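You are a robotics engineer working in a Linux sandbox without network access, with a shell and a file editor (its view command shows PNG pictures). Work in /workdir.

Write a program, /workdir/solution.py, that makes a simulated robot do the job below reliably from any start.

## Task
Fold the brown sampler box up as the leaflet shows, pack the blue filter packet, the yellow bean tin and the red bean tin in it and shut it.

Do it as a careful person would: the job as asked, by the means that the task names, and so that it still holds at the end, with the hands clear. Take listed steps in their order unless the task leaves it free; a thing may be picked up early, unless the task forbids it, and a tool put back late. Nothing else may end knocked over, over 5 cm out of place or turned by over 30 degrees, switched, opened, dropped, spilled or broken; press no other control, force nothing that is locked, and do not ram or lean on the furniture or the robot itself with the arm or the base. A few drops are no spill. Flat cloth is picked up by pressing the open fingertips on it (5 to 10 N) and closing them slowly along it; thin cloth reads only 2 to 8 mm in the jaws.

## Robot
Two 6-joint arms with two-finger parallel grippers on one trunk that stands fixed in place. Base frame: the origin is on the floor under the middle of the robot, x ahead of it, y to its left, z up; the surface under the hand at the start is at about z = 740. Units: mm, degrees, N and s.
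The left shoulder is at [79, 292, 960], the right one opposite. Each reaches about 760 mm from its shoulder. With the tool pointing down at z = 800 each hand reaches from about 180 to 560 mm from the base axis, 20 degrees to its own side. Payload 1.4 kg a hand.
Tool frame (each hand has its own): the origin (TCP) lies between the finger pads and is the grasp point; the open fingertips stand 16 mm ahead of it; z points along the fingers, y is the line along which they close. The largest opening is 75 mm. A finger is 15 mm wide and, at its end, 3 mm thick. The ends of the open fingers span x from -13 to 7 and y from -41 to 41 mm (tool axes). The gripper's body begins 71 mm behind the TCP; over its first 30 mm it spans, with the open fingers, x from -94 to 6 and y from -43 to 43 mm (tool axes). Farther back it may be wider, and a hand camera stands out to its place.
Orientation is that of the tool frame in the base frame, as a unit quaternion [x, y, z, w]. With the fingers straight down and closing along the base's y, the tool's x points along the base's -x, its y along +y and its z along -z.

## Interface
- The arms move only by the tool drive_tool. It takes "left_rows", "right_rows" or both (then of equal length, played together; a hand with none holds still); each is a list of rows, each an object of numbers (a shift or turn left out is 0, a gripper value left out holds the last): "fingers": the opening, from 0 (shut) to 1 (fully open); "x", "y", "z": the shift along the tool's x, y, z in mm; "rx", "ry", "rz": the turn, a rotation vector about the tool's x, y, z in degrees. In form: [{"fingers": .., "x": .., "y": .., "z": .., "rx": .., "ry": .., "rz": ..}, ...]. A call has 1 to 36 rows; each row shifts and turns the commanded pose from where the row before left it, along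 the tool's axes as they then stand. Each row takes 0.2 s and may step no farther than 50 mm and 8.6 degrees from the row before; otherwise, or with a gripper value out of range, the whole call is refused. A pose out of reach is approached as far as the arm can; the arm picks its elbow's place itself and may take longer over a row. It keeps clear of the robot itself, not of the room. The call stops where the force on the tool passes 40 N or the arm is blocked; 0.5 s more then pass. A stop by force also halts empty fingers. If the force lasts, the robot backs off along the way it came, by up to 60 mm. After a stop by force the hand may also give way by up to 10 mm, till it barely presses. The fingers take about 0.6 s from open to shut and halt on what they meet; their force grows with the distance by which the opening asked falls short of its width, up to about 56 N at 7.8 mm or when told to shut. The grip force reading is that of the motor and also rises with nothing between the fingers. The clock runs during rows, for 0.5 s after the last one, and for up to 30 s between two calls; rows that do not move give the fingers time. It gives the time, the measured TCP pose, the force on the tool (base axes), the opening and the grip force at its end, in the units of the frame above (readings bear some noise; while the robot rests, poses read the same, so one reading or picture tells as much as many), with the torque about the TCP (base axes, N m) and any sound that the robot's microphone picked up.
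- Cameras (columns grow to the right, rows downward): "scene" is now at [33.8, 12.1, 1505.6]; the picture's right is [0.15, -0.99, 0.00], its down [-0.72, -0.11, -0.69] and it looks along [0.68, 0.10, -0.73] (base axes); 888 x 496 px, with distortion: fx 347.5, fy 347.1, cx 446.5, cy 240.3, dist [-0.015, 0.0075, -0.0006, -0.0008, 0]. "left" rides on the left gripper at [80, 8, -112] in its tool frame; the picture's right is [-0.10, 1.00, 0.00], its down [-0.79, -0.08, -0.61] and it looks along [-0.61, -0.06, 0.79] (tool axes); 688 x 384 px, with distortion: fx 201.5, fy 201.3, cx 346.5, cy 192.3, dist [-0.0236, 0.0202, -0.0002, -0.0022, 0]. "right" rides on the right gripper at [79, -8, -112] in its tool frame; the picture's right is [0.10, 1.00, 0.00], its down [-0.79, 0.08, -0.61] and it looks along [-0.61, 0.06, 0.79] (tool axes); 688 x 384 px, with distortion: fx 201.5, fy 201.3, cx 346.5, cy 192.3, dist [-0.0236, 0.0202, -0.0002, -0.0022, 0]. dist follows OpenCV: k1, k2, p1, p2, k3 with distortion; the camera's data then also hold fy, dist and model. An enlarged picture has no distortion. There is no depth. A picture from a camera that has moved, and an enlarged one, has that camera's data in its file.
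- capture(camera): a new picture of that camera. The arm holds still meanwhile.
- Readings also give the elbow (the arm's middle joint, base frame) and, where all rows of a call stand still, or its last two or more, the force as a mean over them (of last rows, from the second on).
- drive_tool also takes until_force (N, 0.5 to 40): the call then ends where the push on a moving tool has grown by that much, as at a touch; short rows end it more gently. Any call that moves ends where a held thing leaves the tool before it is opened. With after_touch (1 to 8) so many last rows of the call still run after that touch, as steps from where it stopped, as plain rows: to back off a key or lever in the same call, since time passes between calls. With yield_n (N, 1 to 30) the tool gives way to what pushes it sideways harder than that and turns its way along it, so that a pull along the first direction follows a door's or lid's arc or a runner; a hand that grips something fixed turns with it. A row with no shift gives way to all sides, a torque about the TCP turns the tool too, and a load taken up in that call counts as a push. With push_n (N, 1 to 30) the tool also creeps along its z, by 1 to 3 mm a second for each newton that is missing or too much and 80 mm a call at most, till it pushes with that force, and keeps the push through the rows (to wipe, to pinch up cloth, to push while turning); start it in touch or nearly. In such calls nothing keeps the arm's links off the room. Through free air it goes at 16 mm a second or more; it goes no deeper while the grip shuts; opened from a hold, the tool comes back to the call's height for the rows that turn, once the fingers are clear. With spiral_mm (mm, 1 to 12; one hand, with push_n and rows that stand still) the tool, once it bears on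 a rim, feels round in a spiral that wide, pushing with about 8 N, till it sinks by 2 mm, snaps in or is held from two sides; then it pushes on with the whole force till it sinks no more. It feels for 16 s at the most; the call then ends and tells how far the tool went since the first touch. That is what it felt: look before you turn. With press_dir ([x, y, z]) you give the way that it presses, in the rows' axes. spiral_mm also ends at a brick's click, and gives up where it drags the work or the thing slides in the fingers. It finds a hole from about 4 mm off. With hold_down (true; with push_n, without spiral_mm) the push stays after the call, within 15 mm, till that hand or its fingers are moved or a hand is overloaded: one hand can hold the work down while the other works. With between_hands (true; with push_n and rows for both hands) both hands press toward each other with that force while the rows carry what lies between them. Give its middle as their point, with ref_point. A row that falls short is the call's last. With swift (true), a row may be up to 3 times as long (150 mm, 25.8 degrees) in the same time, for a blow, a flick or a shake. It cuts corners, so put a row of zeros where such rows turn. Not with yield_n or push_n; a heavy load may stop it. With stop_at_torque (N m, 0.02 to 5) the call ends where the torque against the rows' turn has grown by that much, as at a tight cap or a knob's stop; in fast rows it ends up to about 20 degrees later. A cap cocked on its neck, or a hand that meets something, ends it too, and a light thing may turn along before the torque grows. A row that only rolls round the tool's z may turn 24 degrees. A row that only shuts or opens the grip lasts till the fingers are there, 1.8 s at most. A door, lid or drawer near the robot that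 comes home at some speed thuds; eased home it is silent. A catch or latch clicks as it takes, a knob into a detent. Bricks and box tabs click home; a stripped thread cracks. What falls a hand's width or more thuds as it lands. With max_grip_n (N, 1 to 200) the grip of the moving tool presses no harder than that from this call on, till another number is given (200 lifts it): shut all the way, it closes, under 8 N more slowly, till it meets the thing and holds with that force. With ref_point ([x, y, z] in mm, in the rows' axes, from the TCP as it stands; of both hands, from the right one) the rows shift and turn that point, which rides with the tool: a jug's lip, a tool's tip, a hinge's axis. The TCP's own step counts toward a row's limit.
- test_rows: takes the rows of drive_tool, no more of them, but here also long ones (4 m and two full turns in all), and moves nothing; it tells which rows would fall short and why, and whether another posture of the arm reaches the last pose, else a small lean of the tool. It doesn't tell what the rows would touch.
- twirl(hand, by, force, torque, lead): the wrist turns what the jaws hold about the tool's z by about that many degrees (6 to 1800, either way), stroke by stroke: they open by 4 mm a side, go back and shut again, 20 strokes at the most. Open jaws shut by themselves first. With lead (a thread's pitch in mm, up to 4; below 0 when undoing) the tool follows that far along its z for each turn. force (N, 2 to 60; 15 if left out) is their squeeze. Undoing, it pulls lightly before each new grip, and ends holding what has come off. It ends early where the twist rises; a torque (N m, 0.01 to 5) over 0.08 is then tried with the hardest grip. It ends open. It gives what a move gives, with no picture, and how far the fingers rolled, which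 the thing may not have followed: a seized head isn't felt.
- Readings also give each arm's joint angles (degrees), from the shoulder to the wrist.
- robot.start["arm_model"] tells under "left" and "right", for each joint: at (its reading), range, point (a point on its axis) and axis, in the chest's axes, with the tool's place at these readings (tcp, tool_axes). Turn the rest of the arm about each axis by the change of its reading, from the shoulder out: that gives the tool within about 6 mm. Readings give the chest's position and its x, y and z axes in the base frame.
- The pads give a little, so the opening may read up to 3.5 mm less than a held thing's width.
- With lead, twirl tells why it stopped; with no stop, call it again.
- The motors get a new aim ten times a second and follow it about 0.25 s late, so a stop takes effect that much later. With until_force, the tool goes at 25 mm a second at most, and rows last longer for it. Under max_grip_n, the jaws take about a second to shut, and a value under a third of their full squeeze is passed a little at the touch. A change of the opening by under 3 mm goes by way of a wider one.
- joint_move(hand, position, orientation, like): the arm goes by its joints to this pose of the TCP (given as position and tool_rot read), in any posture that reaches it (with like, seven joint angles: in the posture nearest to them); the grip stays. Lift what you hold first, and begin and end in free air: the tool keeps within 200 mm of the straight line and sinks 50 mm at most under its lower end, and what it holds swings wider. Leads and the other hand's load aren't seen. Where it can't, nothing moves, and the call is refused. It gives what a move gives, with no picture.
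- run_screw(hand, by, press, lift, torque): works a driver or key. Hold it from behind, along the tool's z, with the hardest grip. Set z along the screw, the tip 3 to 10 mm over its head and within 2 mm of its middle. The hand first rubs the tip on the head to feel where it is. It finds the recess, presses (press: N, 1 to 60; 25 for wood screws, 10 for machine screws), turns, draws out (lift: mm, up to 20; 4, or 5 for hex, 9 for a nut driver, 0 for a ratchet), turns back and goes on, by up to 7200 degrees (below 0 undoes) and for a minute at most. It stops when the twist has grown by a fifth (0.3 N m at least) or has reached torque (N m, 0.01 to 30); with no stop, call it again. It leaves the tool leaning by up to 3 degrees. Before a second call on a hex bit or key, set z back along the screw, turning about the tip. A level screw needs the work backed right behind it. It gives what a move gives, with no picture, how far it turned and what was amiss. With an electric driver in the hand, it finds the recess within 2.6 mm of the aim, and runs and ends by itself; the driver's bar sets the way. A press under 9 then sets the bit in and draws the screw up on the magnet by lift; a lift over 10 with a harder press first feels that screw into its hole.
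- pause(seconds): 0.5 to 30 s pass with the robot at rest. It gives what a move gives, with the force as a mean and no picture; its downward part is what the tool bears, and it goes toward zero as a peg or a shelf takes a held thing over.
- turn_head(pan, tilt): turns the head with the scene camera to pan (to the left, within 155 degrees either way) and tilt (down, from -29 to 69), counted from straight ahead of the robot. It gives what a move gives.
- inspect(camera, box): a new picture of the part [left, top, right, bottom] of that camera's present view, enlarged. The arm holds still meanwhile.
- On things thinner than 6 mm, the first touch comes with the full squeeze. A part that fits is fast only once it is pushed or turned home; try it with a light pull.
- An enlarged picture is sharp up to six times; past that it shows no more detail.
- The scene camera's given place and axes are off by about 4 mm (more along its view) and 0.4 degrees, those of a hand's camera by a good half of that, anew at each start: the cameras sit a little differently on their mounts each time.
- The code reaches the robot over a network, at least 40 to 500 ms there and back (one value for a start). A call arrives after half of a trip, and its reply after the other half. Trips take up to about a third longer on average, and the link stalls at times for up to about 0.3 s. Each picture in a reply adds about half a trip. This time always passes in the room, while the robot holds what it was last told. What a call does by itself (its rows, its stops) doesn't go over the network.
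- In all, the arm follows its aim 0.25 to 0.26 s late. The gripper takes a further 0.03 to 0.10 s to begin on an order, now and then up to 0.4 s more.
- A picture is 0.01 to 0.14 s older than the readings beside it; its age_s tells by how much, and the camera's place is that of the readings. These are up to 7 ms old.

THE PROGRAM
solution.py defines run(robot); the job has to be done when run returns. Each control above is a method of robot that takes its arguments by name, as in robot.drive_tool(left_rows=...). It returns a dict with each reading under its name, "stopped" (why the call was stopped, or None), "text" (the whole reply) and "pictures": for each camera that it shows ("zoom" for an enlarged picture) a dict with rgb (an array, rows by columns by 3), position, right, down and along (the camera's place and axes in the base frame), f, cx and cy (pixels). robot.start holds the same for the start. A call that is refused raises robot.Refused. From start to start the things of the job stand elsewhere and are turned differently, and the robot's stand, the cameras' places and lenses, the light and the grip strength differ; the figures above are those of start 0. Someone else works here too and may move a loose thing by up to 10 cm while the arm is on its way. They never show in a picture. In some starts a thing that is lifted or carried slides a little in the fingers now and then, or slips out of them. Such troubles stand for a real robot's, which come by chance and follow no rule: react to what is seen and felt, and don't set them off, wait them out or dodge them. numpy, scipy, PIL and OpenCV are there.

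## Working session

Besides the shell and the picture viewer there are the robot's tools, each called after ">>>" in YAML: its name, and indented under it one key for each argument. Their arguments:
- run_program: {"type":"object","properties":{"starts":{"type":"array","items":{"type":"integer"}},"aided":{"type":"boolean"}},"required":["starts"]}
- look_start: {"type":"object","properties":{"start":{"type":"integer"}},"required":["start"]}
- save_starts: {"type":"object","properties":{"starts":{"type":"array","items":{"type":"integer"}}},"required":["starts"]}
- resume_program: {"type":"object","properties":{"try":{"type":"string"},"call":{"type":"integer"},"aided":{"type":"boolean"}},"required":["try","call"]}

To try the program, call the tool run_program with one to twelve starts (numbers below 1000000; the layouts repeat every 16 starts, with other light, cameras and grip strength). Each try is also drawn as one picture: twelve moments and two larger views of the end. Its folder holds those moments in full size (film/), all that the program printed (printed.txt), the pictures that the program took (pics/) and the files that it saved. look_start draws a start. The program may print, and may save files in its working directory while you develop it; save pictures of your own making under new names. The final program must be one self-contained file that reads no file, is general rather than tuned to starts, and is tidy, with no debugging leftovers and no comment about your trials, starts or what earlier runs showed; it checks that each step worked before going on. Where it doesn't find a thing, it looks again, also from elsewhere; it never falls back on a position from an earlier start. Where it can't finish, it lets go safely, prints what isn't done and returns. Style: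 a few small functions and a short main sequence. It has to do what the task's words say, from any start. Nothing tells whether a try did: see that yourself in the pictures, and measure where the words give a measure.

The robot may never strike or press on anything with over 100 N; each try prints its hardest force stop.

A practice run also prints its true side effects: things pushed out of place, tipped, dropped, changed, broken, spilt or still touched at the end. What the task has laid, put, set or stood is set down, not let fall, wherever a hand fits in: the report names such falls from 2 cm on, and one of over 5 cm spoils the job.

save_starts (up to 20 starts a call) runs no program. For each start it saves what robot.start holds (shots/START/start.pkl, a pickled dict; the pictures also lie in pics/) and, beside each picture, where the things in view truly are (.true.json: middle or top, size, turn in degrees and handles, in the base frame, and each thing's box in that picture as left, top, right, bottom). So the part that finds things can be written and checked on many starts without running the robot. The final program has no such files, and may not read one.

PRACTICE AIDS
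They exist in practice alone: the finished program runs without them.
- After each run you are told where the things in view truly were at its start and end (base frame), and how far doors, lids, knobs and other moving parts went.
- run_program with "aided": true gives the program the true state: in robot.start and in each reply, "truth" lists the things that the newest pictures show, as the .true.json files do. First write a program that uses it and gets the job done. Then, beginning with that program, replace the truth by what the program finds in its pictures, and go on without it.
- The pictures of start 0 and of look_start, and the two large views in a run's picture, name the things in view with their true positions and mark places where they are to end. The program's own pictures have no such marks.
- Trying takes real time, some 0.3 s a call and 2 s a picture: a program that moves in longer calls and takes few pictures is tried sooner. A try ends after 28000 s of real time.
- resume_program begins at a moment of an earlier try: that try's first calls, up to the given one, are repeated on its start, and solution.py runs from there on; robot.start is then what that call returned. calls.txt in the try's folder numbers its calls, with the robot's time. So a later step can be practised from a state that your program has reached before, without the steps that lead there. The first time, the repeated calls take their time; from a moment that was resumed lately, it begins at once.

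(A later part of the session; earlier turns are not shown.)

```bash
cd /workdir && sed -n 620,831p src/c_steps.py && cat src/b_scene.py
```

```text
# ---------------------------------------------------------------- the goods

# Where each is to lie in the box, and the way in which the fingers close on it there.
PLACES = {"blue filter packet": (-33, 30, 90), "yellow bean tin": (43, 28, 90), "red bean tin": (0, -40, 0)}


def grip_on(lean, tilt=0, offset=0):
    """The tool's pose on a good, in a frame under the good whose x is the way in which the fingers close."""
    height = 5 + max(0, -lean - 45) + abs(tilt) / 4
    return tool([0, offset, height], [sin(tilt), 0, -cos(tilt)], [0, 1, 0], lean)


PLAIN_GRIP = grip_on(-22)  # the wedge-shaped fingers stand evenly about their tips


def all_grips(name):
    """Ways to take a good that lies very near or very far, the plainest first."""
    choices = product((-22, -32, -40, -46, -50, -5, 10, 25), (0, -4, 4, -8, 8), (0, 4 if "tin" in name else 18))
    return [grip_on(*choice) for choice in sorted(choices, key=lambda c: abs(c[0] + 22) + 3 * abs(c[1]) + c[2])]


def room_at(bot, scene, name, pose):
    """The room that the left arm has in this pose, and that its fingers and camera have among the other goods."""
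    parts = apply(pose, [[0, 42, 16], [0, -42, 16], CAMERA])
    gaps = [(norm(parts - [*other[:2], TABLE + 10], axis=1) - [40, 40, 65]).min()
            for key, other in scene.goods.items() if key != name]
    return min(bot.arms["left"].room(pose), *gaps)


def best_grasp(bot, scene, name, grips):
    """The good's frame and the first of the grips that there is room for, or None."""
    x, y, yaw = scene.goods[name]
    places = [on_table(x, y, yaw + turn) for turn in range(0, 360, 15 if "tin" in name else 180)]
    for grip in grips:
        place = max(places, key=lambda place: room_at(bot, scene, name, place @ grip))
        if room_at(bot, scene, name, place @ grip) > 3:
            return place, grip
    return None


def draw_nearer(bot, scene, name):
    """Hook the shut fingers behind the near end of a good that lies badly for a grasp, and pull it round."""
    arm, (x, y, yaw) = bot.arms["left"], scene.goods[name]
    heading = np.degrees(np.arctan2(y - arm.base[1], x - arm.base[0]))
    yaw = heading + (50 if "tin" in name else (yaw - heading + 90) % 180 - 90)
    end = 0 if "tin" in name else 18 * np.sign(yaw - heading)
    points = apply(on_table(x, y, yaw), [[across, end, 7] for across in (52, 20, -15)])

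    def poses(facing):
        return [arm.within_reach(tool(point, DOWN, rz(heading) @ [0, facing, 0], -22)) for point in points]

    way = poses(best_facing(arm, poses))
    bot.travel("left", way[0], 70)
    bot.go(left=[aim(raised(way[0], 30), width=0), *way, raised(way[-1], 60)], step=12, grip=FULL_GRIP)
    bot.park("left")
    scene.find_goods()


def pick(bot, scene, name, grips):
    """Lift a good with the left hand, watching it on the way down; gives the grip that it took."""
    bot.let_go("left")
    for _ in range(4):
        place, grip = best_grasp(bot, scene, name, grips) or (None, None)
        if place is None:
            raise Trouble(f"the {name} is out of reach")
        bot.travel("left", place @ grip, 75)
        for height in (70, 30):
            bot.go(left=aim(raised(place @ grip, height), width=75), step=15, grip=FULL_GRIP)
            scene.look_at_good(name)
            x, y, yaw = scene.goods[name]
            if norm(place[:2, 3] - [x, y]) > 15:
                break
            place = on_table(x, y, yaw_of(place) + ("tin" not in name) * ((yaw - yaw_of(place) + 90) % 180 - 90))
        else:
            pose = raised(place @ grip, CARD * scene.in_box(place[:, 3]))
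            bot.go(left=[raised(pose, 25), pose], step=7)
            bot.go(left=0, grip=20)
            bot.go(left=raised(pose, 30), step=15)
            check_held(bot, name)
            return grip
    raise Trouble(f"the {name} does not stay put")


def check_held(bot, name):
    bot.arms["left"].holding = "good" if 44 < bot.width("left") < 60 else None
    if not bot.arms["left"].holding:
        raise Trouble(f"the {name} is not in the fingers")


def put(bot, scene, name, place, grip):
    """Carry the held good to the place, no higher than needed, set it down and let go."""
    pose, start = place @ grip, bot.goal("left")
    height = 68 if scene.in_box(pose[:, 3]) or scene.in_box(start[:, 3]) else 30
    bot.go(left=[raised(start, max(0, pose[2, 3] + height - start[2, 3])), raised(pose, height)], step=25)
    check_held(bot, name)
    bot.go(left=[raised(pose, 12), raised(pose, 1)], step=10)
    bot.release("left")
    scene.goods[name] = np.r_[place[:2, 3], yaw_of(place)]
    scene.look_at_good(name)


def is_aside(bot, scene, name):
    return scene.goods[name][1] > scene.row - 20 and best_grasp(bot, scene, name, [PLAIN_GRIP]) is not None


def set_aside(bot, scene, name):
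    """Move a good out of the way of the folding, to a free place on the left that is in easy reach."""
    if best_grasp(bot, scene, name, all_grips(name)) is None:
        return draw_nearer(bot, scene, name)
    grip = pick(bot, scene, name, all_grips(name))
    others = np.array([good[:2] for key, good in scene.goods.items() if key != name])
    now = yaw_of(bot.goal("left") @ inv(grip))
    places = [on_table(x, scene.row, now + turn) for x in range(int(max(scene.near + 48, 320)), 600, 10)
              if norm(others - [x, scene.row], axis=1).min() > 88 for turn in sorted(range(-150, 151, 15), key=abs)]
    place = max(places, key=lambda place: min(8, room_at(bot, scene, name, place @ grip),
                                              room_at(bot, scene, name, place @ PLAIN_GRIP)))
    put(bot, scene, name, place, grip)


def is_packed(scene, name):
    x, y, _ = apply(inv(scene.box), [*scene.goods[name][:2], TABLE])
    return np.hypot(x - PLACES[name][0], y - PLACES[name][1]) < 12


@in_place
def pack(bot, scene, name):
    """Carry a good over the front wall to its place in the box."""
    bot.park("right")
    if best_grasp(bot, scene, name, [PLAIN_GRIP]) is None:
        return set_aside(bot, scene, name)
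    pick(bot, scene, name, [PLAIN_GRIP])
    x, y, closing = PLACES[name]
    if not scene.in_box(scene.goods[name]):
        bot.go(left=scene.box @ pose_of(rz(closing), [x, 180, 30]) @ PLAIN_GRIP, step=25)
        scene.locate()
    put(bot, scene, name, scene.box @ pose_of(rz(closing), [x, y, CARD]), PLAIN_GRIP)


# ---------------------------------------------------------------- the job

def repeat(bot, scene, what, done, action, *arguments, tries=4):
    """Do an action until the pictures show that it has worked."""
    for _ in range(tries):
        if done():
            return
        try:
            action(bot, scene, *arguments)
        except Trouble:
            bot.back_off()
            scene.look_again()
    if not done():
        raise GiveUp(what)


def fold(bot, scene, name, least, action, *arguments):
    """Work on a panel till it stands at the least angle; each further go asks a little less."""
    aims = iter(least - 1.5 * np.arange(7))
    repeat(bot, scene, f"folding the {name}", lambda: scene.bend(name) > next(aims), action, name, *arguments, tries=6)


def fold_ear(bot, scene, name, least):
    """Turn an ear in. It may slip off the fingers, so further goes take it at other distances from its crease."""
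    fold(bot, scene, name, least, turn_ear, iter((0, 3, 7, -3, 10, 0)))


def make_room(bot, scene):
    for name in sorted(GOODS, key=lambda name: norm(scene.goods[name][:2] - bot.arms["left"].base[:2])):
        repeat(bot, scene, f"setting the {name} aside", lambda: is_aside(bot, scene, name), set_aside, name, tries=6)
    repeat(bot, scene, "placing the blank", lambda: stands_at(scene, scene.home), bring_home)


def fold_tray(bot, scene):
    fold(bot, scene, "near wall", 87, fold_wall, (60, 55, 3), 157, 17)
    fold(bot, scene, "far wall", 87, fold_wall, (-40, 55, 3), 154, 16)
    loosen(bot, scene, "inner wall", FLAPS["inner wall"], 19)
    fold_ear(bot, scene, "far front ear", 82)
    fold_ear(bot, scene, "near front ear", 82)
    repeat(bot, scene, "locking the front wall", lambda: front_stands(scene), lock_front, tries=6)
    fold_ear(bot, scene, "near back ear", 85)
    fold_ear(bot, scene, "far back ear", 85)


def fold_lid(bot, scene):
    repeat(bot, scene, "moving the tray", lambda: stands_at(scene, scene.second_home), move_over)
    fold(bot, scene, "near wing", 87, fold_flap, 1, (64, -160, 3), 172, 1.5)
    fold(bot, scene, "far wing", 87, fold_flap, -1, (-50, -162, 3), 170, 1.5)
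    fold(bot, scene, "lid flap", 73, fold_flap, -1, (0, -165, 3), 161, 0)
    repeat(bot, scene, "lifting the lid", lambda: lid_bend(scene) > 10, lift_lid)
    repeat(bot, scene, "raising the back wall", lambda: lid_bend(scene) > 32, raise_back, tries=3)


def pack_and_shut(bot, scene):
    for name in GOODS:
        repeat(bot, scene, f"packing the {name}", lambda: is_packed(scene, name), pack, name, tries=6)
    scene.look()
    scene.find_goods()
    for name in GOODS:
        repeat(bot, scene, f"packing the {name}", lambda: scene.in_box(scene.goods[name]), pack, name)
    repeat(bot, scene, "shutting the lid", lambda: lid_shut(scene), shut_lid)


def run(robot):
    bot = Bot(robot)
    try:
        scene = Scene(bot)
        make_room(bot, scene)
        fold_tray(bot, scene)
        fold_lid(bot, scene)
        pack_and_shut(bot, scene)
    except (GiveUp, Trouble) as failure:
        print(f"Not done: {failure}, and all that comes after it")
    bot.back_off()
# ---------------------------------------------------------------- calibrating the arms on the blank

ERROR_SPREAD = np.array([1, 1.5, 1.5, 3, 2, 2, 20, 20, 15, 2.3, 2.3, 2.3, 0.25, 0.25, 0.25])


def hand_camera(arm, picture, error=None):
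    """Where a hand's camera really was."""
    error = arm.error if error is None else error
    return arm.true_pose(camera_pose(picture) @ inv(arm.mount), error=error) @ twist(error[9:]) @ arm.mount


def viewpoints(arm, middle, far):
    """Varied poses in free air over the table, short of `far`."""
    chance = np.random.default_rng(1)
    for _ in range(5000):
        point = middle + [-50, 10 + 60 * arm.side, 120] + chance.uniform(-1, 1, 3) * [80, 100, 50]
        heading = np.degrees(np.arctan2(*(point - arm.base)[1::-1]))
        pitch, swing, roll = chance.uniform([-40, -45, -100], [10, 45, 100])
        pose = pose_of(rz(heading) @ ry(pitch) @ rx(swing) @ ry(180) @ rz(roll), point)
        if arm.room(pose) > 10 and apply(pose, [WRIST, CAMERA])[:, 0].max() < far and apart(pose, arm.sent)[1] < 110:
            yield pose


def calibrate(arm, pictures, box):
    """Fit the arm's errors to its camera's pictures of the flat blank; gives the card's tone there, or None."""
    def misses(error):
        return np.r_[np.ravel([untwist(arm.mount @ inv(camera) @ hand_camera(arm, picture, error) @ inv(arm.mount))
                               * [1, 1, 1, 5, 5, 5] / 0.8 for picture, camera in views]), error / ERROR_SPREAD]

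    for reach in (60, 21, 6):
        tone = np.median([Sight(picture, hand_camera(arm, picture), 0).tone_of_blank(box) for picture in pictures])
        views = []
        for picture in pictures:
            sight = Sight(picture, hand_camera(arm, picture), tone)
            _, found = sight.find_box(box, FLAT, reach, np.arange(-4, 5) * reach / 24)
            found, _ = sight.snap(lambda values: (found @ twist(values), FLAT), [30, 30, 30, 5, 5, 5],
                                  np.geomspace(reach / 4 + 3, 2, 5))
            if sight.support > 0.5:
                views.append((picture, box @ inv(sight.from_base @ found)))
        arm.error = least_squares(misses, arm.error, loss="soft_l1", f_scale=2, max_nfev=12).x
    shifts = norm(misses(arm.error)[:-15].reshape(-1, 6)[:, :3], axis=1)
    return tone if (shifts < 5).sum() >= 6 else None


# ---------------------------------------------------------------- what is known of the scene

HEAD_TURNS = ((0, 62), (20, 56), (-20, 56), (0, 69), (40, 62))


class Scene:
    """Where the box and the goods are and how far the box is folded, going by the cameras."""

    def __init__(self, bot):
        self.bot, self.head, self.wide = bot, None, None
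        self.lens, self.card_tones = np.eye(4), {"scene": 0}  # the head camera's error; each camera's tone of card
        self.box, self.angles, self.goods = None, dict(FLAT), {}
        self.touched = []  # the panels that may have moved since the last look
        bot.go(**REST, step=40)
        self.search("the blank", self.find_blank)
        self.near, self.far, left = self.free_table(self.wide_view())
        self.home = on_table(max(self.near + 112, min(385, self.far - 160)), -95)
        self.second_home = on_table(max(self.near + 120, self.home[0, 3]), 35)
        self.row = min(275, left - 45)
        for hand in SIDE:
            self.learn_arm(hand)
        self.find_goods()

    def bend(self, name):
        return self.angles[name] + (self.angles["wall top"] if name == "inner wall" else 0)

    def in_box(self, point):
        return abs(apply(inv(self.box), [*point[:2], TABLE])[:2]).max() < 68

    def turn_head(self, turn):
        if turn != self.head:
            self.bot.call("turn_head", pan=float(turn[0]), tilt=float(turn[1]))
            self.head, self.wide = turn, None

    def head_sight(self, picture):
        return Sight(picture, camera_pose(picture) @ self.lens, self.card_tones["scene"])

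    def wide_view(self):
        self.wide = self.bot.call("capture", camera="scene")["pictures"]["scene"]
        return self.head_sight(self.wide)

    def close_view(self):
        """The part of the head camera's view that holds the box, enlarged."""
        wide = self.wide or self.wide_view().picture
        middle = apply(inv(camera_pose(wide)) @ self.box, [0, -70, 20])
        size = np.array([760, 425]) / norm(middle) * wide["f"]
        corner = np.clip(project(wide, middle) - size / 2, 0, wide["rgb"].shape[1::-1] - size)
        reply = self.bot.call("inspect", camera="scene", box=np.r_[corner, corner + size].astype(int).tolist())
        return self.head_sight(reply["pictures"]["zoom"])

    def search(self, what, find):
        """Turn the head from one view to the next till `find` succeeds in it."""
        for turn in HEAD_TURNS:
            self.turn_head(turn)
            if find(self.wide_view()):
                return self.turn_head(HEAD_TURNS[0])
        raise GiveUp(f"finding {what}")

    def find_blank(self, sight):
        """Find the flat blank, and learn from it the card's tone and the head camera's true height and tilt."""
        tones = sight.from_above(sight.tone, np.arange(330, 520, 5), np.arange(-600, 280, 5))
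        self.card_tones["scene"] += np.percentile(tones, 80) - 0.5
        sight = self.head_sight(sight.picture)
        match, self.box = sight.find_box(on_table(430, -130), FLAT, 330, range(0, 360, 4))
        if match < 0.6:
            return False
        self.card_tones["scene"] += sight.tone_of_blank(self.box)
        sight = self.close_view()
        _, found = sight.find_box(self.box, FLAT, 15, range(-4, 5))
        found, _ = sight.snap(lambda values: (found @ twist(values), FLAT), [20, 20, 8, 0.3, 0.3, 3], (8, 5, 3, 2))
        if sight.support < 0.4:
            return False
        self.box = on_table(*found[:2, 3], yaw_of(found))
        self.lens = self.lens @ sight.from_base @ self.box @ inv(sight.from_base @ found)
        return True

    @staticmethod
    def free_table(sight):
        """The table's near edge, the foot of the leaflet and the table's left edge."""
        xs, ys = np.arange(160, 800, 3), np.arange(-600, 640, 3)
        light, tone = sight.from_above(sight.light, xs, ys), sight.from_above(sight.tone, xs, ys)
        rows = np.percentile(light[:, ys < 280], 30, axis=1)
        near = xs[(xs < 370) & (rows < np.median(rows[(xs > 370) & (xs < 480)]) - 0.2)].max(initial=xs[0])
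        pale = cv2.erode(((tone < -0.2) & (light > np.median(light))).astype("u1"), np.ones((3, 3)))
        far = xs[(xs > 430) & (pale[:, (ys > -500) & (ys < 50)].sum(1) > 20)].min(initial=xs[-1])
        columns = np.median(tone[(xs > near + 20) & (xs < near + 250)], axis=0)
        left = ys[(ys > 250) & (columns < np.median(columns[(ys > 150) & (ys < 280)]) - 0.2)].min(initial=ys[-1])
        return near, far, left

    def learn_arm(self, hand):
        """Find out how far an arm is from where its motors read, by looking at the blank from many sides."""
        def picture_from(pose):
            with suppress(Trouble):
                self.bot.go(**{hand: aim(pose, width=0)}, step=40)
            return self.bot.call("capture", camera=hand)["pictures"][hand]

        arm = self.bot.arms[hand]
        poses = viewpoints(arm, (self.box[:3, 3] + self.home[:3, 3]) / 2, self.far - 110)
        for _ in range(3):
            self.card_tones[hand] = calibrate(arm, [picture_from(pose) for pose in islice(poses, 12)], self.box)
            self.bot.go(**{hand: REST[hand]}, step=40)
            if self.locate() < 5 and self.card_tones[hand] is not None:
                return
        raise GiveUp(f"calibrating the {hand} arm")

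    def expect(self, angles):
        """Note that these panels are being worked on, and the angles that they should come to."""
        self.angles, self.touched = self.angles | angles, list(angles)

    def locate(self):
        """Follow the box while the hands are at it; gives how far it has moved, as far as that shows."""
        last = self.box
        quality, box, _ = track(self.close_view(), last, self.angles | unknown(self.touched), [], 120, 6)
        if quality > 0.35:
            self.box = box
        return apart(last, self.box)[0]

    def read_box(self, reach=30, turn=6):
        """Read the box's pose and the angles of the touched panels; tells whether the box showed."""
        quality, box, angles = track(self.close_view(), self.box, self.angles, self.touched, reach, turn)
        if quality > 0.33:
            self.box, self.angles, self.touched = box, angles, []
        return quality > 0.33

    def find_box(self, sight):
        turns = range(-60, 61, 4)
        self.box = sight.find_box(self.box, self.angles | unknown(self.touched), 240, turns)[1]
        return self.read_box()

    def look(self):
        """Take the free hands out of the way, and see what has become of the box."""
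        for hand in ("right", "left"):
            if not self.bot.arms[hand].holding:
                self.bot.park(hand)
        if not self.read_box():
            self.bot.back_off()
            self.search("the box", self.find_box)

    def look_again(self):
        """Search afresh for the box and for the goods that are not yet in it."""
        self.search("the box", self.find_box)
        if not all(map(self.in_box, self.goods.values())):
            self.find_goods()

    def find_good(self, sight, name, place, reach):
        if "tin" in name:
            match, place = sight.find_tin(name, place, reach)
        else:
            panels = panel_corners(panel_poses(self.box, self.angles))
            match, place = sight.find_packet(panels[panels[..., 2].max(1) > TABLE + 20], place, reach)
        if match > 0.15:
            self.goods[name] = np.r_[place[:2, 3], yaw_of(place)]
        return match > 0.15

    def find_goods(self):
        def find(sight):
            missing[:] = [name for name in missing if not self.find_good(sight, name, on_table(480, 200), 330)]
            return not missing

        missing = list(GOODS)
        self.search("the goods", find)

    def look_at_good(self, name):
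        """See where a good is with the left hand's camera, which is over it."""
        picture = self.bot.call("capture", camera="left")["pictures"]["left"]
        sight = Sight(picture, raised(hand_camera(self.bot.arms["left"], picture), 3), self.card_tones["left"])
        place = raised(on_table(*self.goods[name][:2]), CARD * self.in_box(self.goods[name]))
        if not self.find_good(sight, name, place, 90):
            raise Trouble(f"the {name} is not under the hand")
```

```bash
cd /workdir && cat src/a_arm.py && cat src/z_debug.py src/z_hooks.py && ls tries | tail -15
```

```text
"""Fold the sampler box as its leaflet shows, pack the three goods in it and shut it.

Lengths are in mm, angles in degrees, forces in N; poses are 4 x 4 matrices. The box's own frame
has its origin under the middle of the floor panel, x away from the robot and y toward the front wall.
"""
import re
from collections import namedtuple
from contextlib import suppress
from functools import lru_cache, partial
from itertools import cycle, islice, product

import cv2
import numpy as np
from numpy.linalg import inv, norm
from scipy.optimize import least_squares
from scipy.spatial.transform import Rotation

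TABLE = 740.0
SIDE = {"left": 1, "right": -1}
OTHER = {"left": "right", "right": "left"}


class Trouble(Exception):
    """A move or a look did not go as planned; the step may be tried again."""


class GiveUp(Exception):
    """A step failed too often."""


# ---------------------------------------------------------------- poses

def sin(angle):
    return np.sin(np.radians(angle))


def cos(angle):
    return np.cos(np.radians(angle))


def rx(a):
    return np.array([[1, 0, 0], [0, cos(a), -sin(a)], [0, sin(a), cos(a)]])


def ry(a):
    return np.array([[cos(a), 0, sin(a)], [0, 1, 0], [-sin(a), 0, cos(a)]])


def rz(a):
    return np.array([[cos(a), -sin(a), 0], [sin(a), cos(a), 0], [0, 0, 1]])


def pose_of(rotation, position):
    pose = np.eye(4)
    pose[:3, :3], pose[:3, 3] = rotation, position
    return pose


def on_table(x, y, yaw=0.0):
    return pose_of(rz(yaw), [x, y, TABLE])


def yaw_of(pose):
    return np.degrees(np.arctan2(pose[1, 0], pose[0, 0]))


def twist(v):
    """The pose given by a shift and a rotation vector."""
    return pose_of(Rotation.from_rotvec(v[3:], degrees=True).as_matrix(), v[:3])


def untwist(pose):
    return np.r_[pose[:3, 3], Rotation.from_matrix(pose[:3, :3]).as_rotvec(degrees=True)]


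def apply(pose, points):
    return np.asarray(points) @ pose[:3, :3].T + pose[:3, 3]


def shifted(pose, by):
    return pose_of(pose[:3, :3], pose[:3, 3] + by)


def raised(pose, by):
    return shifted(pose, [0, 0, by])


def apart(a, b):
    """Distance and angle between two poses."""
    v = untwist(inv(a) @ b)
    return norm(v[:3]), norm(v[3:])


def between(a, b, count):
    """Evenly spaced poses from just after a up to b."""
    v = untwist(inv(a) @ b)
    return [a @ twist(v * (i + 1) / count) for i in range(count)]


# ---------------------------------------------------------------- one arm

TIP = np.array([0, 0, 16.0])
WRIST = np.array([-44, 0, -166.3])
CAMERA = np.array([85, 0, -122.0])
CORNERS = np.array([[x, y, -86.0] for x in (-94, 6) for y in (-43, 43)])  # of the gripper's body
FLANGE = ry(90)
LOW = np.array([-148, -88, 2, -88, 2, -118.0])
HIGH = np.array([173, 118, 175, 88, 178, 118.0])
STIFFNESS = np.array([350, 350, 400, 15, 15, 12.0])  # of the joints, N m per radian
SAG = 0.065  # bend that the motors do not read, degrees per N m

Aim = namedtuple("Aim", "pose wrench width")


def aim(pose, force=(0, 0, 0), at=TIP, width=None):
    """A waypoint: a pose, the force to be put on the work at a point of the tool, and an opening."""
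    return Aim(pose, np.r_[force, np.cross(pose[:3, :3] @ at, force) / 1000], width)


def tool(point, z, x, lean=0, at=TIP):
    """The tool pose with its point `at` on `point`; a negative lean tips it toward its camera."""
    z = np.array(z) / norm(z)
    x = x - z * (z @ x)
    x = x / norm(x)
    rotation = np.column_stack([x, np.cross(z, x), z]) @ ry(lean)
    return pose_of(rotation, point - rotation @ at)


def read_pose(reading, hand):
    return pose_of(Rotation.from_quat(reading[hand + "_tool_rot"]).as_matrix(), reading[hand + "_position"])


class Arm:
    """Kinematics of one soft arm, and what it was last told."""

    def __init__(self, hand, reading):
        self.side = SIDE[hand]
        self.base = np.array([60, 300.0 * self.side, 960])
        self.error = np.zeros(15)  # joint offsets, shift of the base, twist of the camera
        self.sent = read_pose(reading, hand)
        self.goal = aim(self.true_pose(self.sent))
        self.mount = inv(self.sent) @ camera_pose(reading["pictures"][hand])
        self.plate = 165  # front edge of the plate that carries the arms
        self.holding = None  # "good", "clamp", "press", or the spot of the card that it presses on

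    def links(self, q):
        """The tool's pose, and a point on each joint's axis with that axis."""
        turn = rz(-self.side * q[0])
        upper = turn @ ry(q[1])
        fore = upper @ ry(q[2] - 90)
        pitch = fore @ ry(q[3])
        swing = pitch @ rz(self.side * (q[4] - 90))
        roll = swing @ rx(-self.side * q[5])
        points = np.cumsum([self.base, turn @ [20, 0, 0], upper @ [0, 0, 264], fore @ [245, 0, 60],
                            pitch @ [74, 0, 0], np.zeros(3)], axis=0)
        axes = np.array([[0, 0, -self.side], *[turn[:, 1]] * 3, self.side * pitch[:, 2], -self.side * swing[:, 0]])
        return pose_of(roll @ FLANGE, points[5] - roll @ FLANGE @ WRIST), points, axes

    def joints(self, pose):
        """Joint angles for a pose, or None if it is too far."""
        x, y, z = apply(pose, WRIST) - self.base
        heading = np.degrees(np.arctan2(y, x))
        local = rz(-heading) @ pose[:3, :3] @ FLANGE.T
        swing = np.degrees(np.arcsin(np.clip(local[1, 0], -1, 1)))
        pitch = np.degrees(np.arctan2(-local[2, 0], local[0, 0]))
        rest = (ry(pitch) @ rz(swing)).T @ local
        out, z = np.hypot(x, y) - 20 - 74 * cos(pitch), z + 74 * sin(pitch)
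        fore = np.hypot(245, 60)
        bend = (out ** 2 + z ** 2 - 264 ** 2 - fore ** 2) / (2 * 264 * fore)
        if abs(bend) > 1:
            return None
        shoulder = np.degrees(np.arctan2(out, z) - np.arctan2(fore * np.sqrt(1 - bend ** 2), 264 + fore * bend))
        elbow = np.degrees(np.arccos(bend) + np.arctan2(60, 245))
        return np.array([-self.side * heading, shoulder, elbow, (pitch - shoulder - elbow + 270) % 360 - 180,
                         self.side * swing + 90, -self.side * np.degrees(np.arctan2(rest[2, 1], rest[1, 1]))])

    def torques(self, q, wrench=np.zeros(6)):
        """Joint torques from the arm's own weight, and those that a wrench at the tool takes."""
        pose, points, axes = self.links(q)
        centres = np.array([points[1:3].mean(0), points[2:4].mean(0), points[4], points[4] + 30 * pose[:3, 2],
                            apply(pose, [-34, 0, -86])])
        weights = np.outer([1.5, 1.0, 0.45, 0.4, 0.65], [0, 0, -9.81])
        moments = np.cross(centres - points[:, None], weights) / 1000
        own = np.triu(np.einsum("jkc,jc->jk", moments, axes), -1).sum(1)
        return own, (axes * (np.cross(pose[:3, 3] - points, wrench[:3]) / 1000 + wrench[3:])).sum(1)

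    def true_pose(self, read, wrench=np.zeros(6), error=None):
        """Where the tool really is when the motors read this pose and it bears this wrench."""
        error = self.error if error is None else error
        q = self.joints(read)
        if q is None:
            return read
        return shifted(self.links(q + error[:6] + SAG * sum(self.torques(q, wrench)))[0], error[6:9])

    def order(self, pose, wrench=np.zeros(6)):
        """The joint angles to ask for so that the tool really gets to the pose and exerts the wrench."""
        q = self.joints(shifted(pose, -self.error[6:9]))
        if q is None:
            return None
        own, work = self.torques(q, wrench)
        return q - self.error[:6] - SAG * (own - work) + np.degrees(work / STIFFNESS)

    def room(self, pose):
        """How far a pose keeps from the joints' limits and from the robot's plate, in degrees or the like."""
        q = self.order(pose)
        if q is None:
            return -99
        ahead = apply(pose, [WRIST, CAMERA, *CORNERS])[:, 0] - self.plate - [35, 20, 15, 15, 15, 15]
        return min((q - LOW).min(), (HIGH - q).min(), q[2] - 25, ahead.min() / 3)

    def within_reach(self, pose):
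        """The pose, tipped outward about the fingertips as far as the arm needs."""
        tip = apply(pose, TIP)
        axis = np.cross([0, 0, -1], tip - self.base)
        for angle in range(70):
            rotation = twist(np.r_[0, 0, 0, axis / norm(axis) * angle])[:3, :3] @ pose[:3, :3]
            tipped = pose_of(rotation, tip - rotation @ TIP)
            q = self.joints(shifted(tipped, -self.error[6:9]))
            if q is not None and q[2] - self.error[2] > 28 and q[3] - self.error[3] < 86:
                return tipped
        raise Trouble("a pose is out of reach")

    def command(self, pose, wrench=np.zeros(6)):
        """The pose to send for a true pose, and its joint angles."""
        q = np.clip(self.order(self.within_reach(pose), wrench), LOW + 1.5, HIGH - 1.5)
        return self.links(q)[0], q

    def plan(self, way, step, turn):
        """Commanded poses and openings along a way of Aims, plain poses and plain openings."""
        stations = []
        for goal in way if isinstance(way, list) else [way]:
            last = self.goal
            if isinstance(goal, np.ndarray):
                goal = aim(goal)
            elif not isinstance(goal, Aim):
                goal = last._replace(width=goal)
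            far, angle = apart(last.pose, goal.pose)
            push = abs(goal.wrench - last.wrench)[:3].max()
            count = int(max(1, np.ceil(far / step), np.ceil(angle / turn), push / 5))
            for i, pose in enumerate(between(last.pose, goal.pose, count)):
                wrench = last.wrench + (goal.wrench - last.wrench) * (i + 1) / count
                stations.append((self.command(pose, wrench)[0], goal.width if i == 0 else None))
            self.goal = goal
        return stations

    def rows(self, pose, width, count):
        """The rows that lead from the pose last sent to this one."""
        rows = []
        for station in between(self.sent, pose, count):
            rows.append(dict(zip(("x", "y", "z", "rx", "ry", "rz"), untwist(inv(self.sent) @ station).tolist())))
            self.sent = station
        if width is not None:
            rows[0]["fingers"] = float(np.clip(width / 75, 0, 1))
        return rows


# ---------------------------------------------------------------- both arms

FULL_GRIP = 200
REST = {hand: tool([250, 480 * side, TABLE + 250], [0, 0, -1], [-1, 0, 0]) for hand, side in SIDE.items()}


class Bot:
    """The robot's moves, in true poses."""

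    def __init__(self, robot):
        self.robot = robot
        self.reading = robot.start
        self.arms = {hand: Arm(hand, robot.start) for hand in SIDE}
        self.clicks = 0

    def call(self, control, **arguments):
        try:
            reply = getattr(self.robot, control)(**arguments)
        except self.robot.Refused as refusal:
            raise Trouble(f"{control} was refused: {refusal}") from None
        if "left_position" in reply:
            self.reading = reply
        self.clicks += "".join(re.findall(r"heard:.*", reply["text"])).count("click")
        return reply

    def pose(self, hand):
        wrench = np.r_[self.reading[hand + "_ft_force"], self.reading[hand + "_torque"]]
        return self.arms[hand].true_pose(read_pose(self.reading, hand), wrench * (norm(wrench[:3]) > 5))

    def goal(self, hand):
        return self.arms[hand].goal.pose

    def width(self, hand):
        return self.reading[hand + "_grip_width"]

    def miss(self, hand):
        """How far the fingertips are from where they should be."""
        return norm(apply(self.pose(hand), TIP) - apply(self.goal(hand), TIP))

    def go(self, step=30, turn=8, grip=None, **ways):
        """Play a way for one hand or both. Raises Trouble if a hand is stopped or cannot get there."""
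        plans = {hand: self.arms[hand].plan(way, step, turn) for hand, way in ways.items()}
        options = {} if grip is None else {"max_grip_n": float(grip)}
        total, done, hitches = max(map(len, plans.values())), 0, 0
        while done < total:
            rows, ends = self.batch(plans, done, total)
            reply = self.call("drive_tool", **rows, **options)
            why, done = reply["stopped"] or "", ends[-1]
            if not why and "out of reach" not in reply["text"]:
                continue
            for hand in SIDE if why else list(plans):
                plans.setdefault(hand, [(self.arms[hand].sent, None)])
                self.arms[hand].sent = read_pose(reply, hand)
                self.arms[hand].plate += 4 * ("robot's body" in reply["text"])
            row = re.search(r"row (\d+)", why)
            done = min(ends[min(int(row[1]), len(ends)) - 1] if row else done, total - 1)
            hitches += 1 if why else 3
            if hitches > 5 or ("left the tool" not in why and any(hand + " hand" in why for hand in ways)):
                for hand in ways:
                    self.arms[hand].goal = aim(self.pose(hand))
                raise Trouble(why or "a hand fell short")

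    def batch(self, plans, done, total):
        """One call's worth of rows, and for each row the number of stations that it completes."""
        rows, ends = {hand + "_rows": [] for hand in plans}, []
        while done < total and len(ends) < 30:
            stations = {hand: plan[min(done, len(plan) - 1)] for hand, plan in plans.items()}
            count = 1 + int(max(max(np.divide(apart(self.arms[hand].sent, pose), (49, 8.5)))
                                for hand, (pose, _) in stations.items()))
            for hand, (pose, width) in stations.items():
                rows[hand + "_rows"] += self.arms[hand].rows(pose, width, count)
            done += 1
            ends += [done] * count
        return rows, ends

    def lift(self, hand, height):
        """Bring the fingertips up to at least this height over the table."""
        short = TABLE + height - apply(self.goal(hand), TIP)[2]
        if short > 5:
            self.go(**{hand: raised(self.goal(hand), short)})

    def travel(self, hand, pose, height):
        """Go to above the pose, keeping the fingertips this high over the table."""
        arm = self.arms[hand]
        self.lift(hand, height)
        pose = arm.within_reach(raised(pose, max(0, TABLE + height - apply(pose, TIP)[2])))
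        sent, q = arm.command(pose)
        try:
            reply = self.call("joint_move", hand=hand, position=sent[:3, 3].tolist(), like=np.insert(q, 2, 0).tolist(),
                              orientation=Rotation.from_matrix(sent[:3, :3]).as_quat().tolist())
        except Trouble:
            return self.go(**{hand: pose})
        arm.sent, arm.goal = sent, aim(pose)
        if reply["stopped"]:
            arm.sent, arm.goal = read_pose(reply, hand), aim(self.pose(hand))
            raise Trouble(reply["stopped"])

    def land(self, hand, pose):
        """Feel downward for the surface under the pose; gives how much higher than thought it is."""
        for depth in range(3, 14, 2):
            self.go(**{hand: raised(pose, -depth)}, step=4)
            if self.reading[hand + "_ft_force"][2] > 5:
                break
        return self.pose(hand)[2, 3] - pose[2, 3]

    def release(self, hand):
        """Open the fingers round a good that has been set down, and lift them off."""
        opening, self.arms[hand].holding = self.width(hand) + 11, None
        self.go(**{hand: [opening, opening, raised(self.goal(hand), 79)]}, step=20, grip=FULL_GRIP)

    def let_go(self, hand):
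        """End a hold and lift the hand off the work; a good is first lowered onto what is under it."""
        arm, pose = self.arms[hand], self.goal(hand)
        if arm.holding == "good":
            with suppress(Trouble):
                self.go(**{hand: raised(pose, TABLE + 9 - apply(pose, TIP)[2])}, step=6)
            self.release(hand)
        elif arm.holding:
            opening = [35, 35] if arm.holding == "clamp" else []
            behind = raised(pose, 80) if opening else shifted(raised(pose, 6), -85 * pose[:3, 2])
            arm.holding = None
            self.go(**{hand: [pose, *opening, behind, shifted(behind, [-20, 50 * arm.side, 45])]},
                    step=40, grip=FULL_GRIP)

    def park(self, hand):
        self.let_go(hand)
        if apart(self.goal(hand), REST[hand])[0] > 20:
            self.travel(hand, REST[hand], 110)

    def withdraw(self, hand):
        """Free a hand from wherever it was stopped, while the other one keeps the box still."""
        pose, width, other = self.goal(hand), self.width(hand), self.arms[OTHER[hand]]
        if self.arms[hand].holding or apply(pose, TIP)[2] > TABLE + 230:
            return
        if other.holding:
            self.go(**{OTHER[hand]: other.goal})
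        opening = 0 if width < 1.2 else 75 if width < 44 else width + 11
        self.go(**{hand: [pose, opening, opening, shifted(pose, -30 * pose[:3, 2] + [0, 0, 40])]}, grip=FULL_GRIP)

    def back_off(self):
        """Let go of whatever is held and park the hands, the one that steadies the box last."""
        for hand in sorted(("right", "left"), key=lambda hand: bool(self.arms[hand].holding)):
            for _ in range(3):
                try:
                    self.withdraw(hand)
                    self.park(hand)
                    break
                except Trouble:
                    self.arms[hand].holding = None

import pickle, sys, time
np.set_printoptions(precision=1, suppress=True, linewidth=200)
NAMES={"right side":"near wall","left side":"far wall","right front ear":"near front ear","left front ear":"far front ear","right back ear":"near back ear","left back ear":"far back ear","right lid wing":"near wing","left lid wing":"far wing"}
HINGES=list(NAMES.values())+["front wall","wall top","inner wall","back wall","lid","lid flap"]
SHORT=dict(zip(HINGES,"nw fw nfe ffe nbe fbe nwi fwi F T I B L flap".split()))
MOCK=False
LOG=open("log.txt","w");T0=time.time();BOT=[None];REC=[]
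def log(*a): print(BOT[0].n if BOT[0] else 0,*a,file=LOG,flush=True)
def listed(truth): return {NAMES.get(t["name"][18:],t["name"][18:]):t["now"] for t in truth if "now" in t}
PlainBot=Bot
class Bot(PlainBot):
    def __init__(s,robot): s.n=0;BOT[0]=s;s.scene=None;s.truth=[];super().__init__(robot)
    def call(s,control,**kw):
        try: r=super().call(control,**kw)
        except Trouble as e: log("  REFUSED",str(e)[:150]);raise
        s.n+=1
        odd=[l[:230] for l in r["text"].split("\n") if l.startswith(("heard","stopped","left hand","right hand"))] if control in("drive_tool","joint_move","pause") else []
        if odd: log("  TEXT",odd)
        if control in("capture","inspect") and not MOCK:
            s.truth=r.get("truth") or [];c=s.scene;cam=kw["camera"];pic=r["pictures"]["zoom" if control=="inspect" else cam];f=sys._getframe(1);who=[]
            while f and len(who)<6: who.append(f.f_code.co_name);f=f.f_back
            REC.append(dict(n=s.n,cam=cam,zoom=control=="inspect",who=who,pic={k:v for k,v in pic.items() if k!="rgb"},truth=s.truth,box=c.box,angles=dict(c.angles),touched=list(c.touched),goods=dict(c.goods),lens=c.lens,tones=dict(c.card_tones),
                arms={h:dict(error=a.error.copy(),mount=a.mount) for h,a in s.arms.items()}));pickle.dump(REC,open("rec.pkl","wb"))
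        return r
    def go(s,*a,**kw):
        f=sys._getframe(1)
        while f.f_code.co_name in("go","land","lift","travel"): f=f.f_back
        try: super().go(*a,**kw)
        finally:
            for h in SIDE:
                if h in kw:
                    Bi=inv(s.scene.box) if s.scene.box is not None else np.eye(4);T=s.pose(h);G=s.goal(h);r=s.reading
                    log("   .%s:%d"%(f.f_code.co_name,f.f_lineno-f.f_code.co_firstlineno),h[0],"tip",apply(Bi@T,TIP),"e",Bi[:3,:3]@(apply(T,TIP)-apply(G,TIP)),"%.1f"%apart(T,G)[1],"F",(Bi[:3,:3]@r[h+"_ft_force"]).round().astype(int),"w",r[h+"_grip_width"],"g",r[h+"_grip_force"])
            if not MOCK and s.robot.start.get("truth") and f.f_code.co_name in("start_top","raise_front_again","bend_top","catch_inner_wall","latch_front","tuck_lid","lead_flap") and "left" in kw:
                A=listed(s.call("capture",camera="left")["truth"])
                log("    PEEK"," ".join("%s=%.0f"%(SHORT[k],A[k]) for k in(("back wall","lid","lid flap","near wing","far wing") if f.f_code.co_name in("tuck_lid","lead_flap") else("near wall","far wall","front wall","wall top","inner wall")) if k in A))
PlainScene=Scene
class Scene(PlainScene):
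    def __init__(s,bot): bot.scene=s;s.off=np.zeros(3);s.first=True;super().__init__(bot)
    def box_error(s):
        t=[t for t in s.bot.truth if t["name"]=="brown sampler box"]
        return np.r_[s.box[:2,3]-t[0]["centre"][:2],(yaw_of(s.box)-t[0]["yaw"])%360-180]-s.off if t else np.zeros(3)
    def learn_arm(s,hand):
        if s.first: s.first=False;s.off=s.box_error();log("LAYOUT","-","-",s.box[:2,3],"%.0f"%yaw_of(s.box),"off",s.off,"near far row",s.near,s.far,s.row,"home",s.home[0,3])
        super().learn_arm(hand);log("CAL",hand,s.bot.arms[hand].error,"%.2f"%s.card_tones[hand])
    def read_box(s,*a):
        old=s.box;names=list(unknown(s.touched));ok=super().read_box(*a);T=listed(s.bot.truth)
        log("  SEE"," ".join("%s=%.0f"%(SHORT[k],v) for k,v in s.angles.items() if abs(v)>1),"| q %.2f"%Q[0],"true"," ".join("%s %.0f"%(SHORT[k],T[k]) for k in names if k in T),"| %s %.0f moved %s err %s"%(s.box[:2,3],yaw_of(s.box),untwist(inv(old)@s.box)[[0,1,5]],s.box_error()));return ok
    def locate(s):
        d=super().locate();log("  LOC q %.2f moved %.1f err"%(Q[0],d),s.box_error());return d
    def find_good(s,sight,name,place,reach):
        ok=super().find_good(sight,name,place,reach);t=[t for t in s.bot.truth if t["name"]==name and "centre" in t]
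        log("  GOOD",name[:3],ok,reach,s.goods.get(name),"err",*([s.goods[name][:2]-t[0]["centre"][:2]-s.off[:2],"%.0f"%(((s.goods[name][2]-t[0]["yaw"]+90)%180-90)*("blue" in name)),"z %.0f"%t[0]["centre"][2]] if t and ok else []));return ok
Q=[0];plain_track=track
def track(*a): r=plain_track(*a);Q[0]=r[0];return r
def repeat(bot, scene, what, done, action, *arguments, tries=4):
    for i in range(tries):
        if done(): return
        log("STEP",what,i,"t %.0f real %.0f cpu %.0f"%(bot.reading["t"],time.time()-T0,time.process_time()))
        try: action(bot,scene,*arguments)
        except Trouble as e:
            log("TROUBLE",str(e)[:150]);bot.back_off();scene.look_again()
    if not done(): log("GIVEUP",what);raise GiveUp(what)

plain_stance=stance
def stance(arm,frame):
    r=plain_stance(arm,frame)
    if sys._getframe(1).f_code.co_name=="pinch": log("  STANCE",r[0],r[1],"%.0f"%r[2])
    return r
def peek(s,hand,*names):
    if MOCK: return
    A=listed(s.call("capture",camera=hand)["truth"]);log("    PEEK",{SHORT[k]:A[k] for k in names if k in A})
DebugBot=Bot
class Bot(DebugBot):
    def go(s,*a,**kw):
        f=sys._getframe(1)
        if f.f_code.co_name=="level_top" and len(kw["left"])==9:
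            for i in (0,3,6): DebugBot.go(s,left=kw["left"][i:i+3],step=4);peek(s,"left","front wall","wall top","inner wall")
            return
        DebugBot.go(s,*a,**kw)
        if f.f_code.co_name=="level_top": peek(s,"left","front wall","wall top","inner wall")
plain_roll=roll_front
ROLLS=[0]
VARIANTS=((70,2),(66,4),(70,6))
plain_level=level_top
def level_top(bot,scene,offset):
    v=VARIANTS[(int(abs(bot.robot.start["pictures"]["scene"]["position"][0])*10)+ROLLS[0])%3];log("HOOK level",v)
    plain_level(bot,scene,offset,*v)
def wider(way,by=10):
    return [w._replace(pose=shifted(w.pose,by/2*w.pose[:3,1]*np.sign(w.pose[1,1])),width=w.width+by) for w in way]
def roll_front(bot,scene):
    global start_top,bend_top,STROKES
    keep=start_top,bend_top,STROKES
    ROLLS[0]+=1
    if ROLLS[0]==1:
        log("HOOK bad")
        def start_top(bot,scene,offset):
            bot.go(left=[under_front(over_front(scene, offset, 50), 69, angle, 20.4) for angle in (52, 66, 80, 94)], step=12)
        def bend_top(bot,scene,offset):
            bot.go(left=wider(on_inner_wall(scene,offset,(8,20,8,48,.5,-2.2,0),(8,22,34,48,1,-2,0),(15,50,36,42,1,-3,-1),(20,66,36,30,1,-3,-2)))
                   +on_inner_wall(scene,offset,(20,66,36,30,1,-3,-2),(50,88,43,0,2,0,-1.3),(70,70,43,0,2,0,-1.3)),step=5)
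        STROKES=STROKES[:1]
    else: STROKES=STROKES[:2]
    try: plain_roll(bot,scene)
    finally: start_top,bend_top,STROKES=keep
plain_ear=fold_ear
def fold_ear(bot,scene,name,least):
    if "back" in name: raise GiveUp("TEST END")
    plain_ear(bot,scene,name,least)ls: cannot access 'tries': No such file or directory
```

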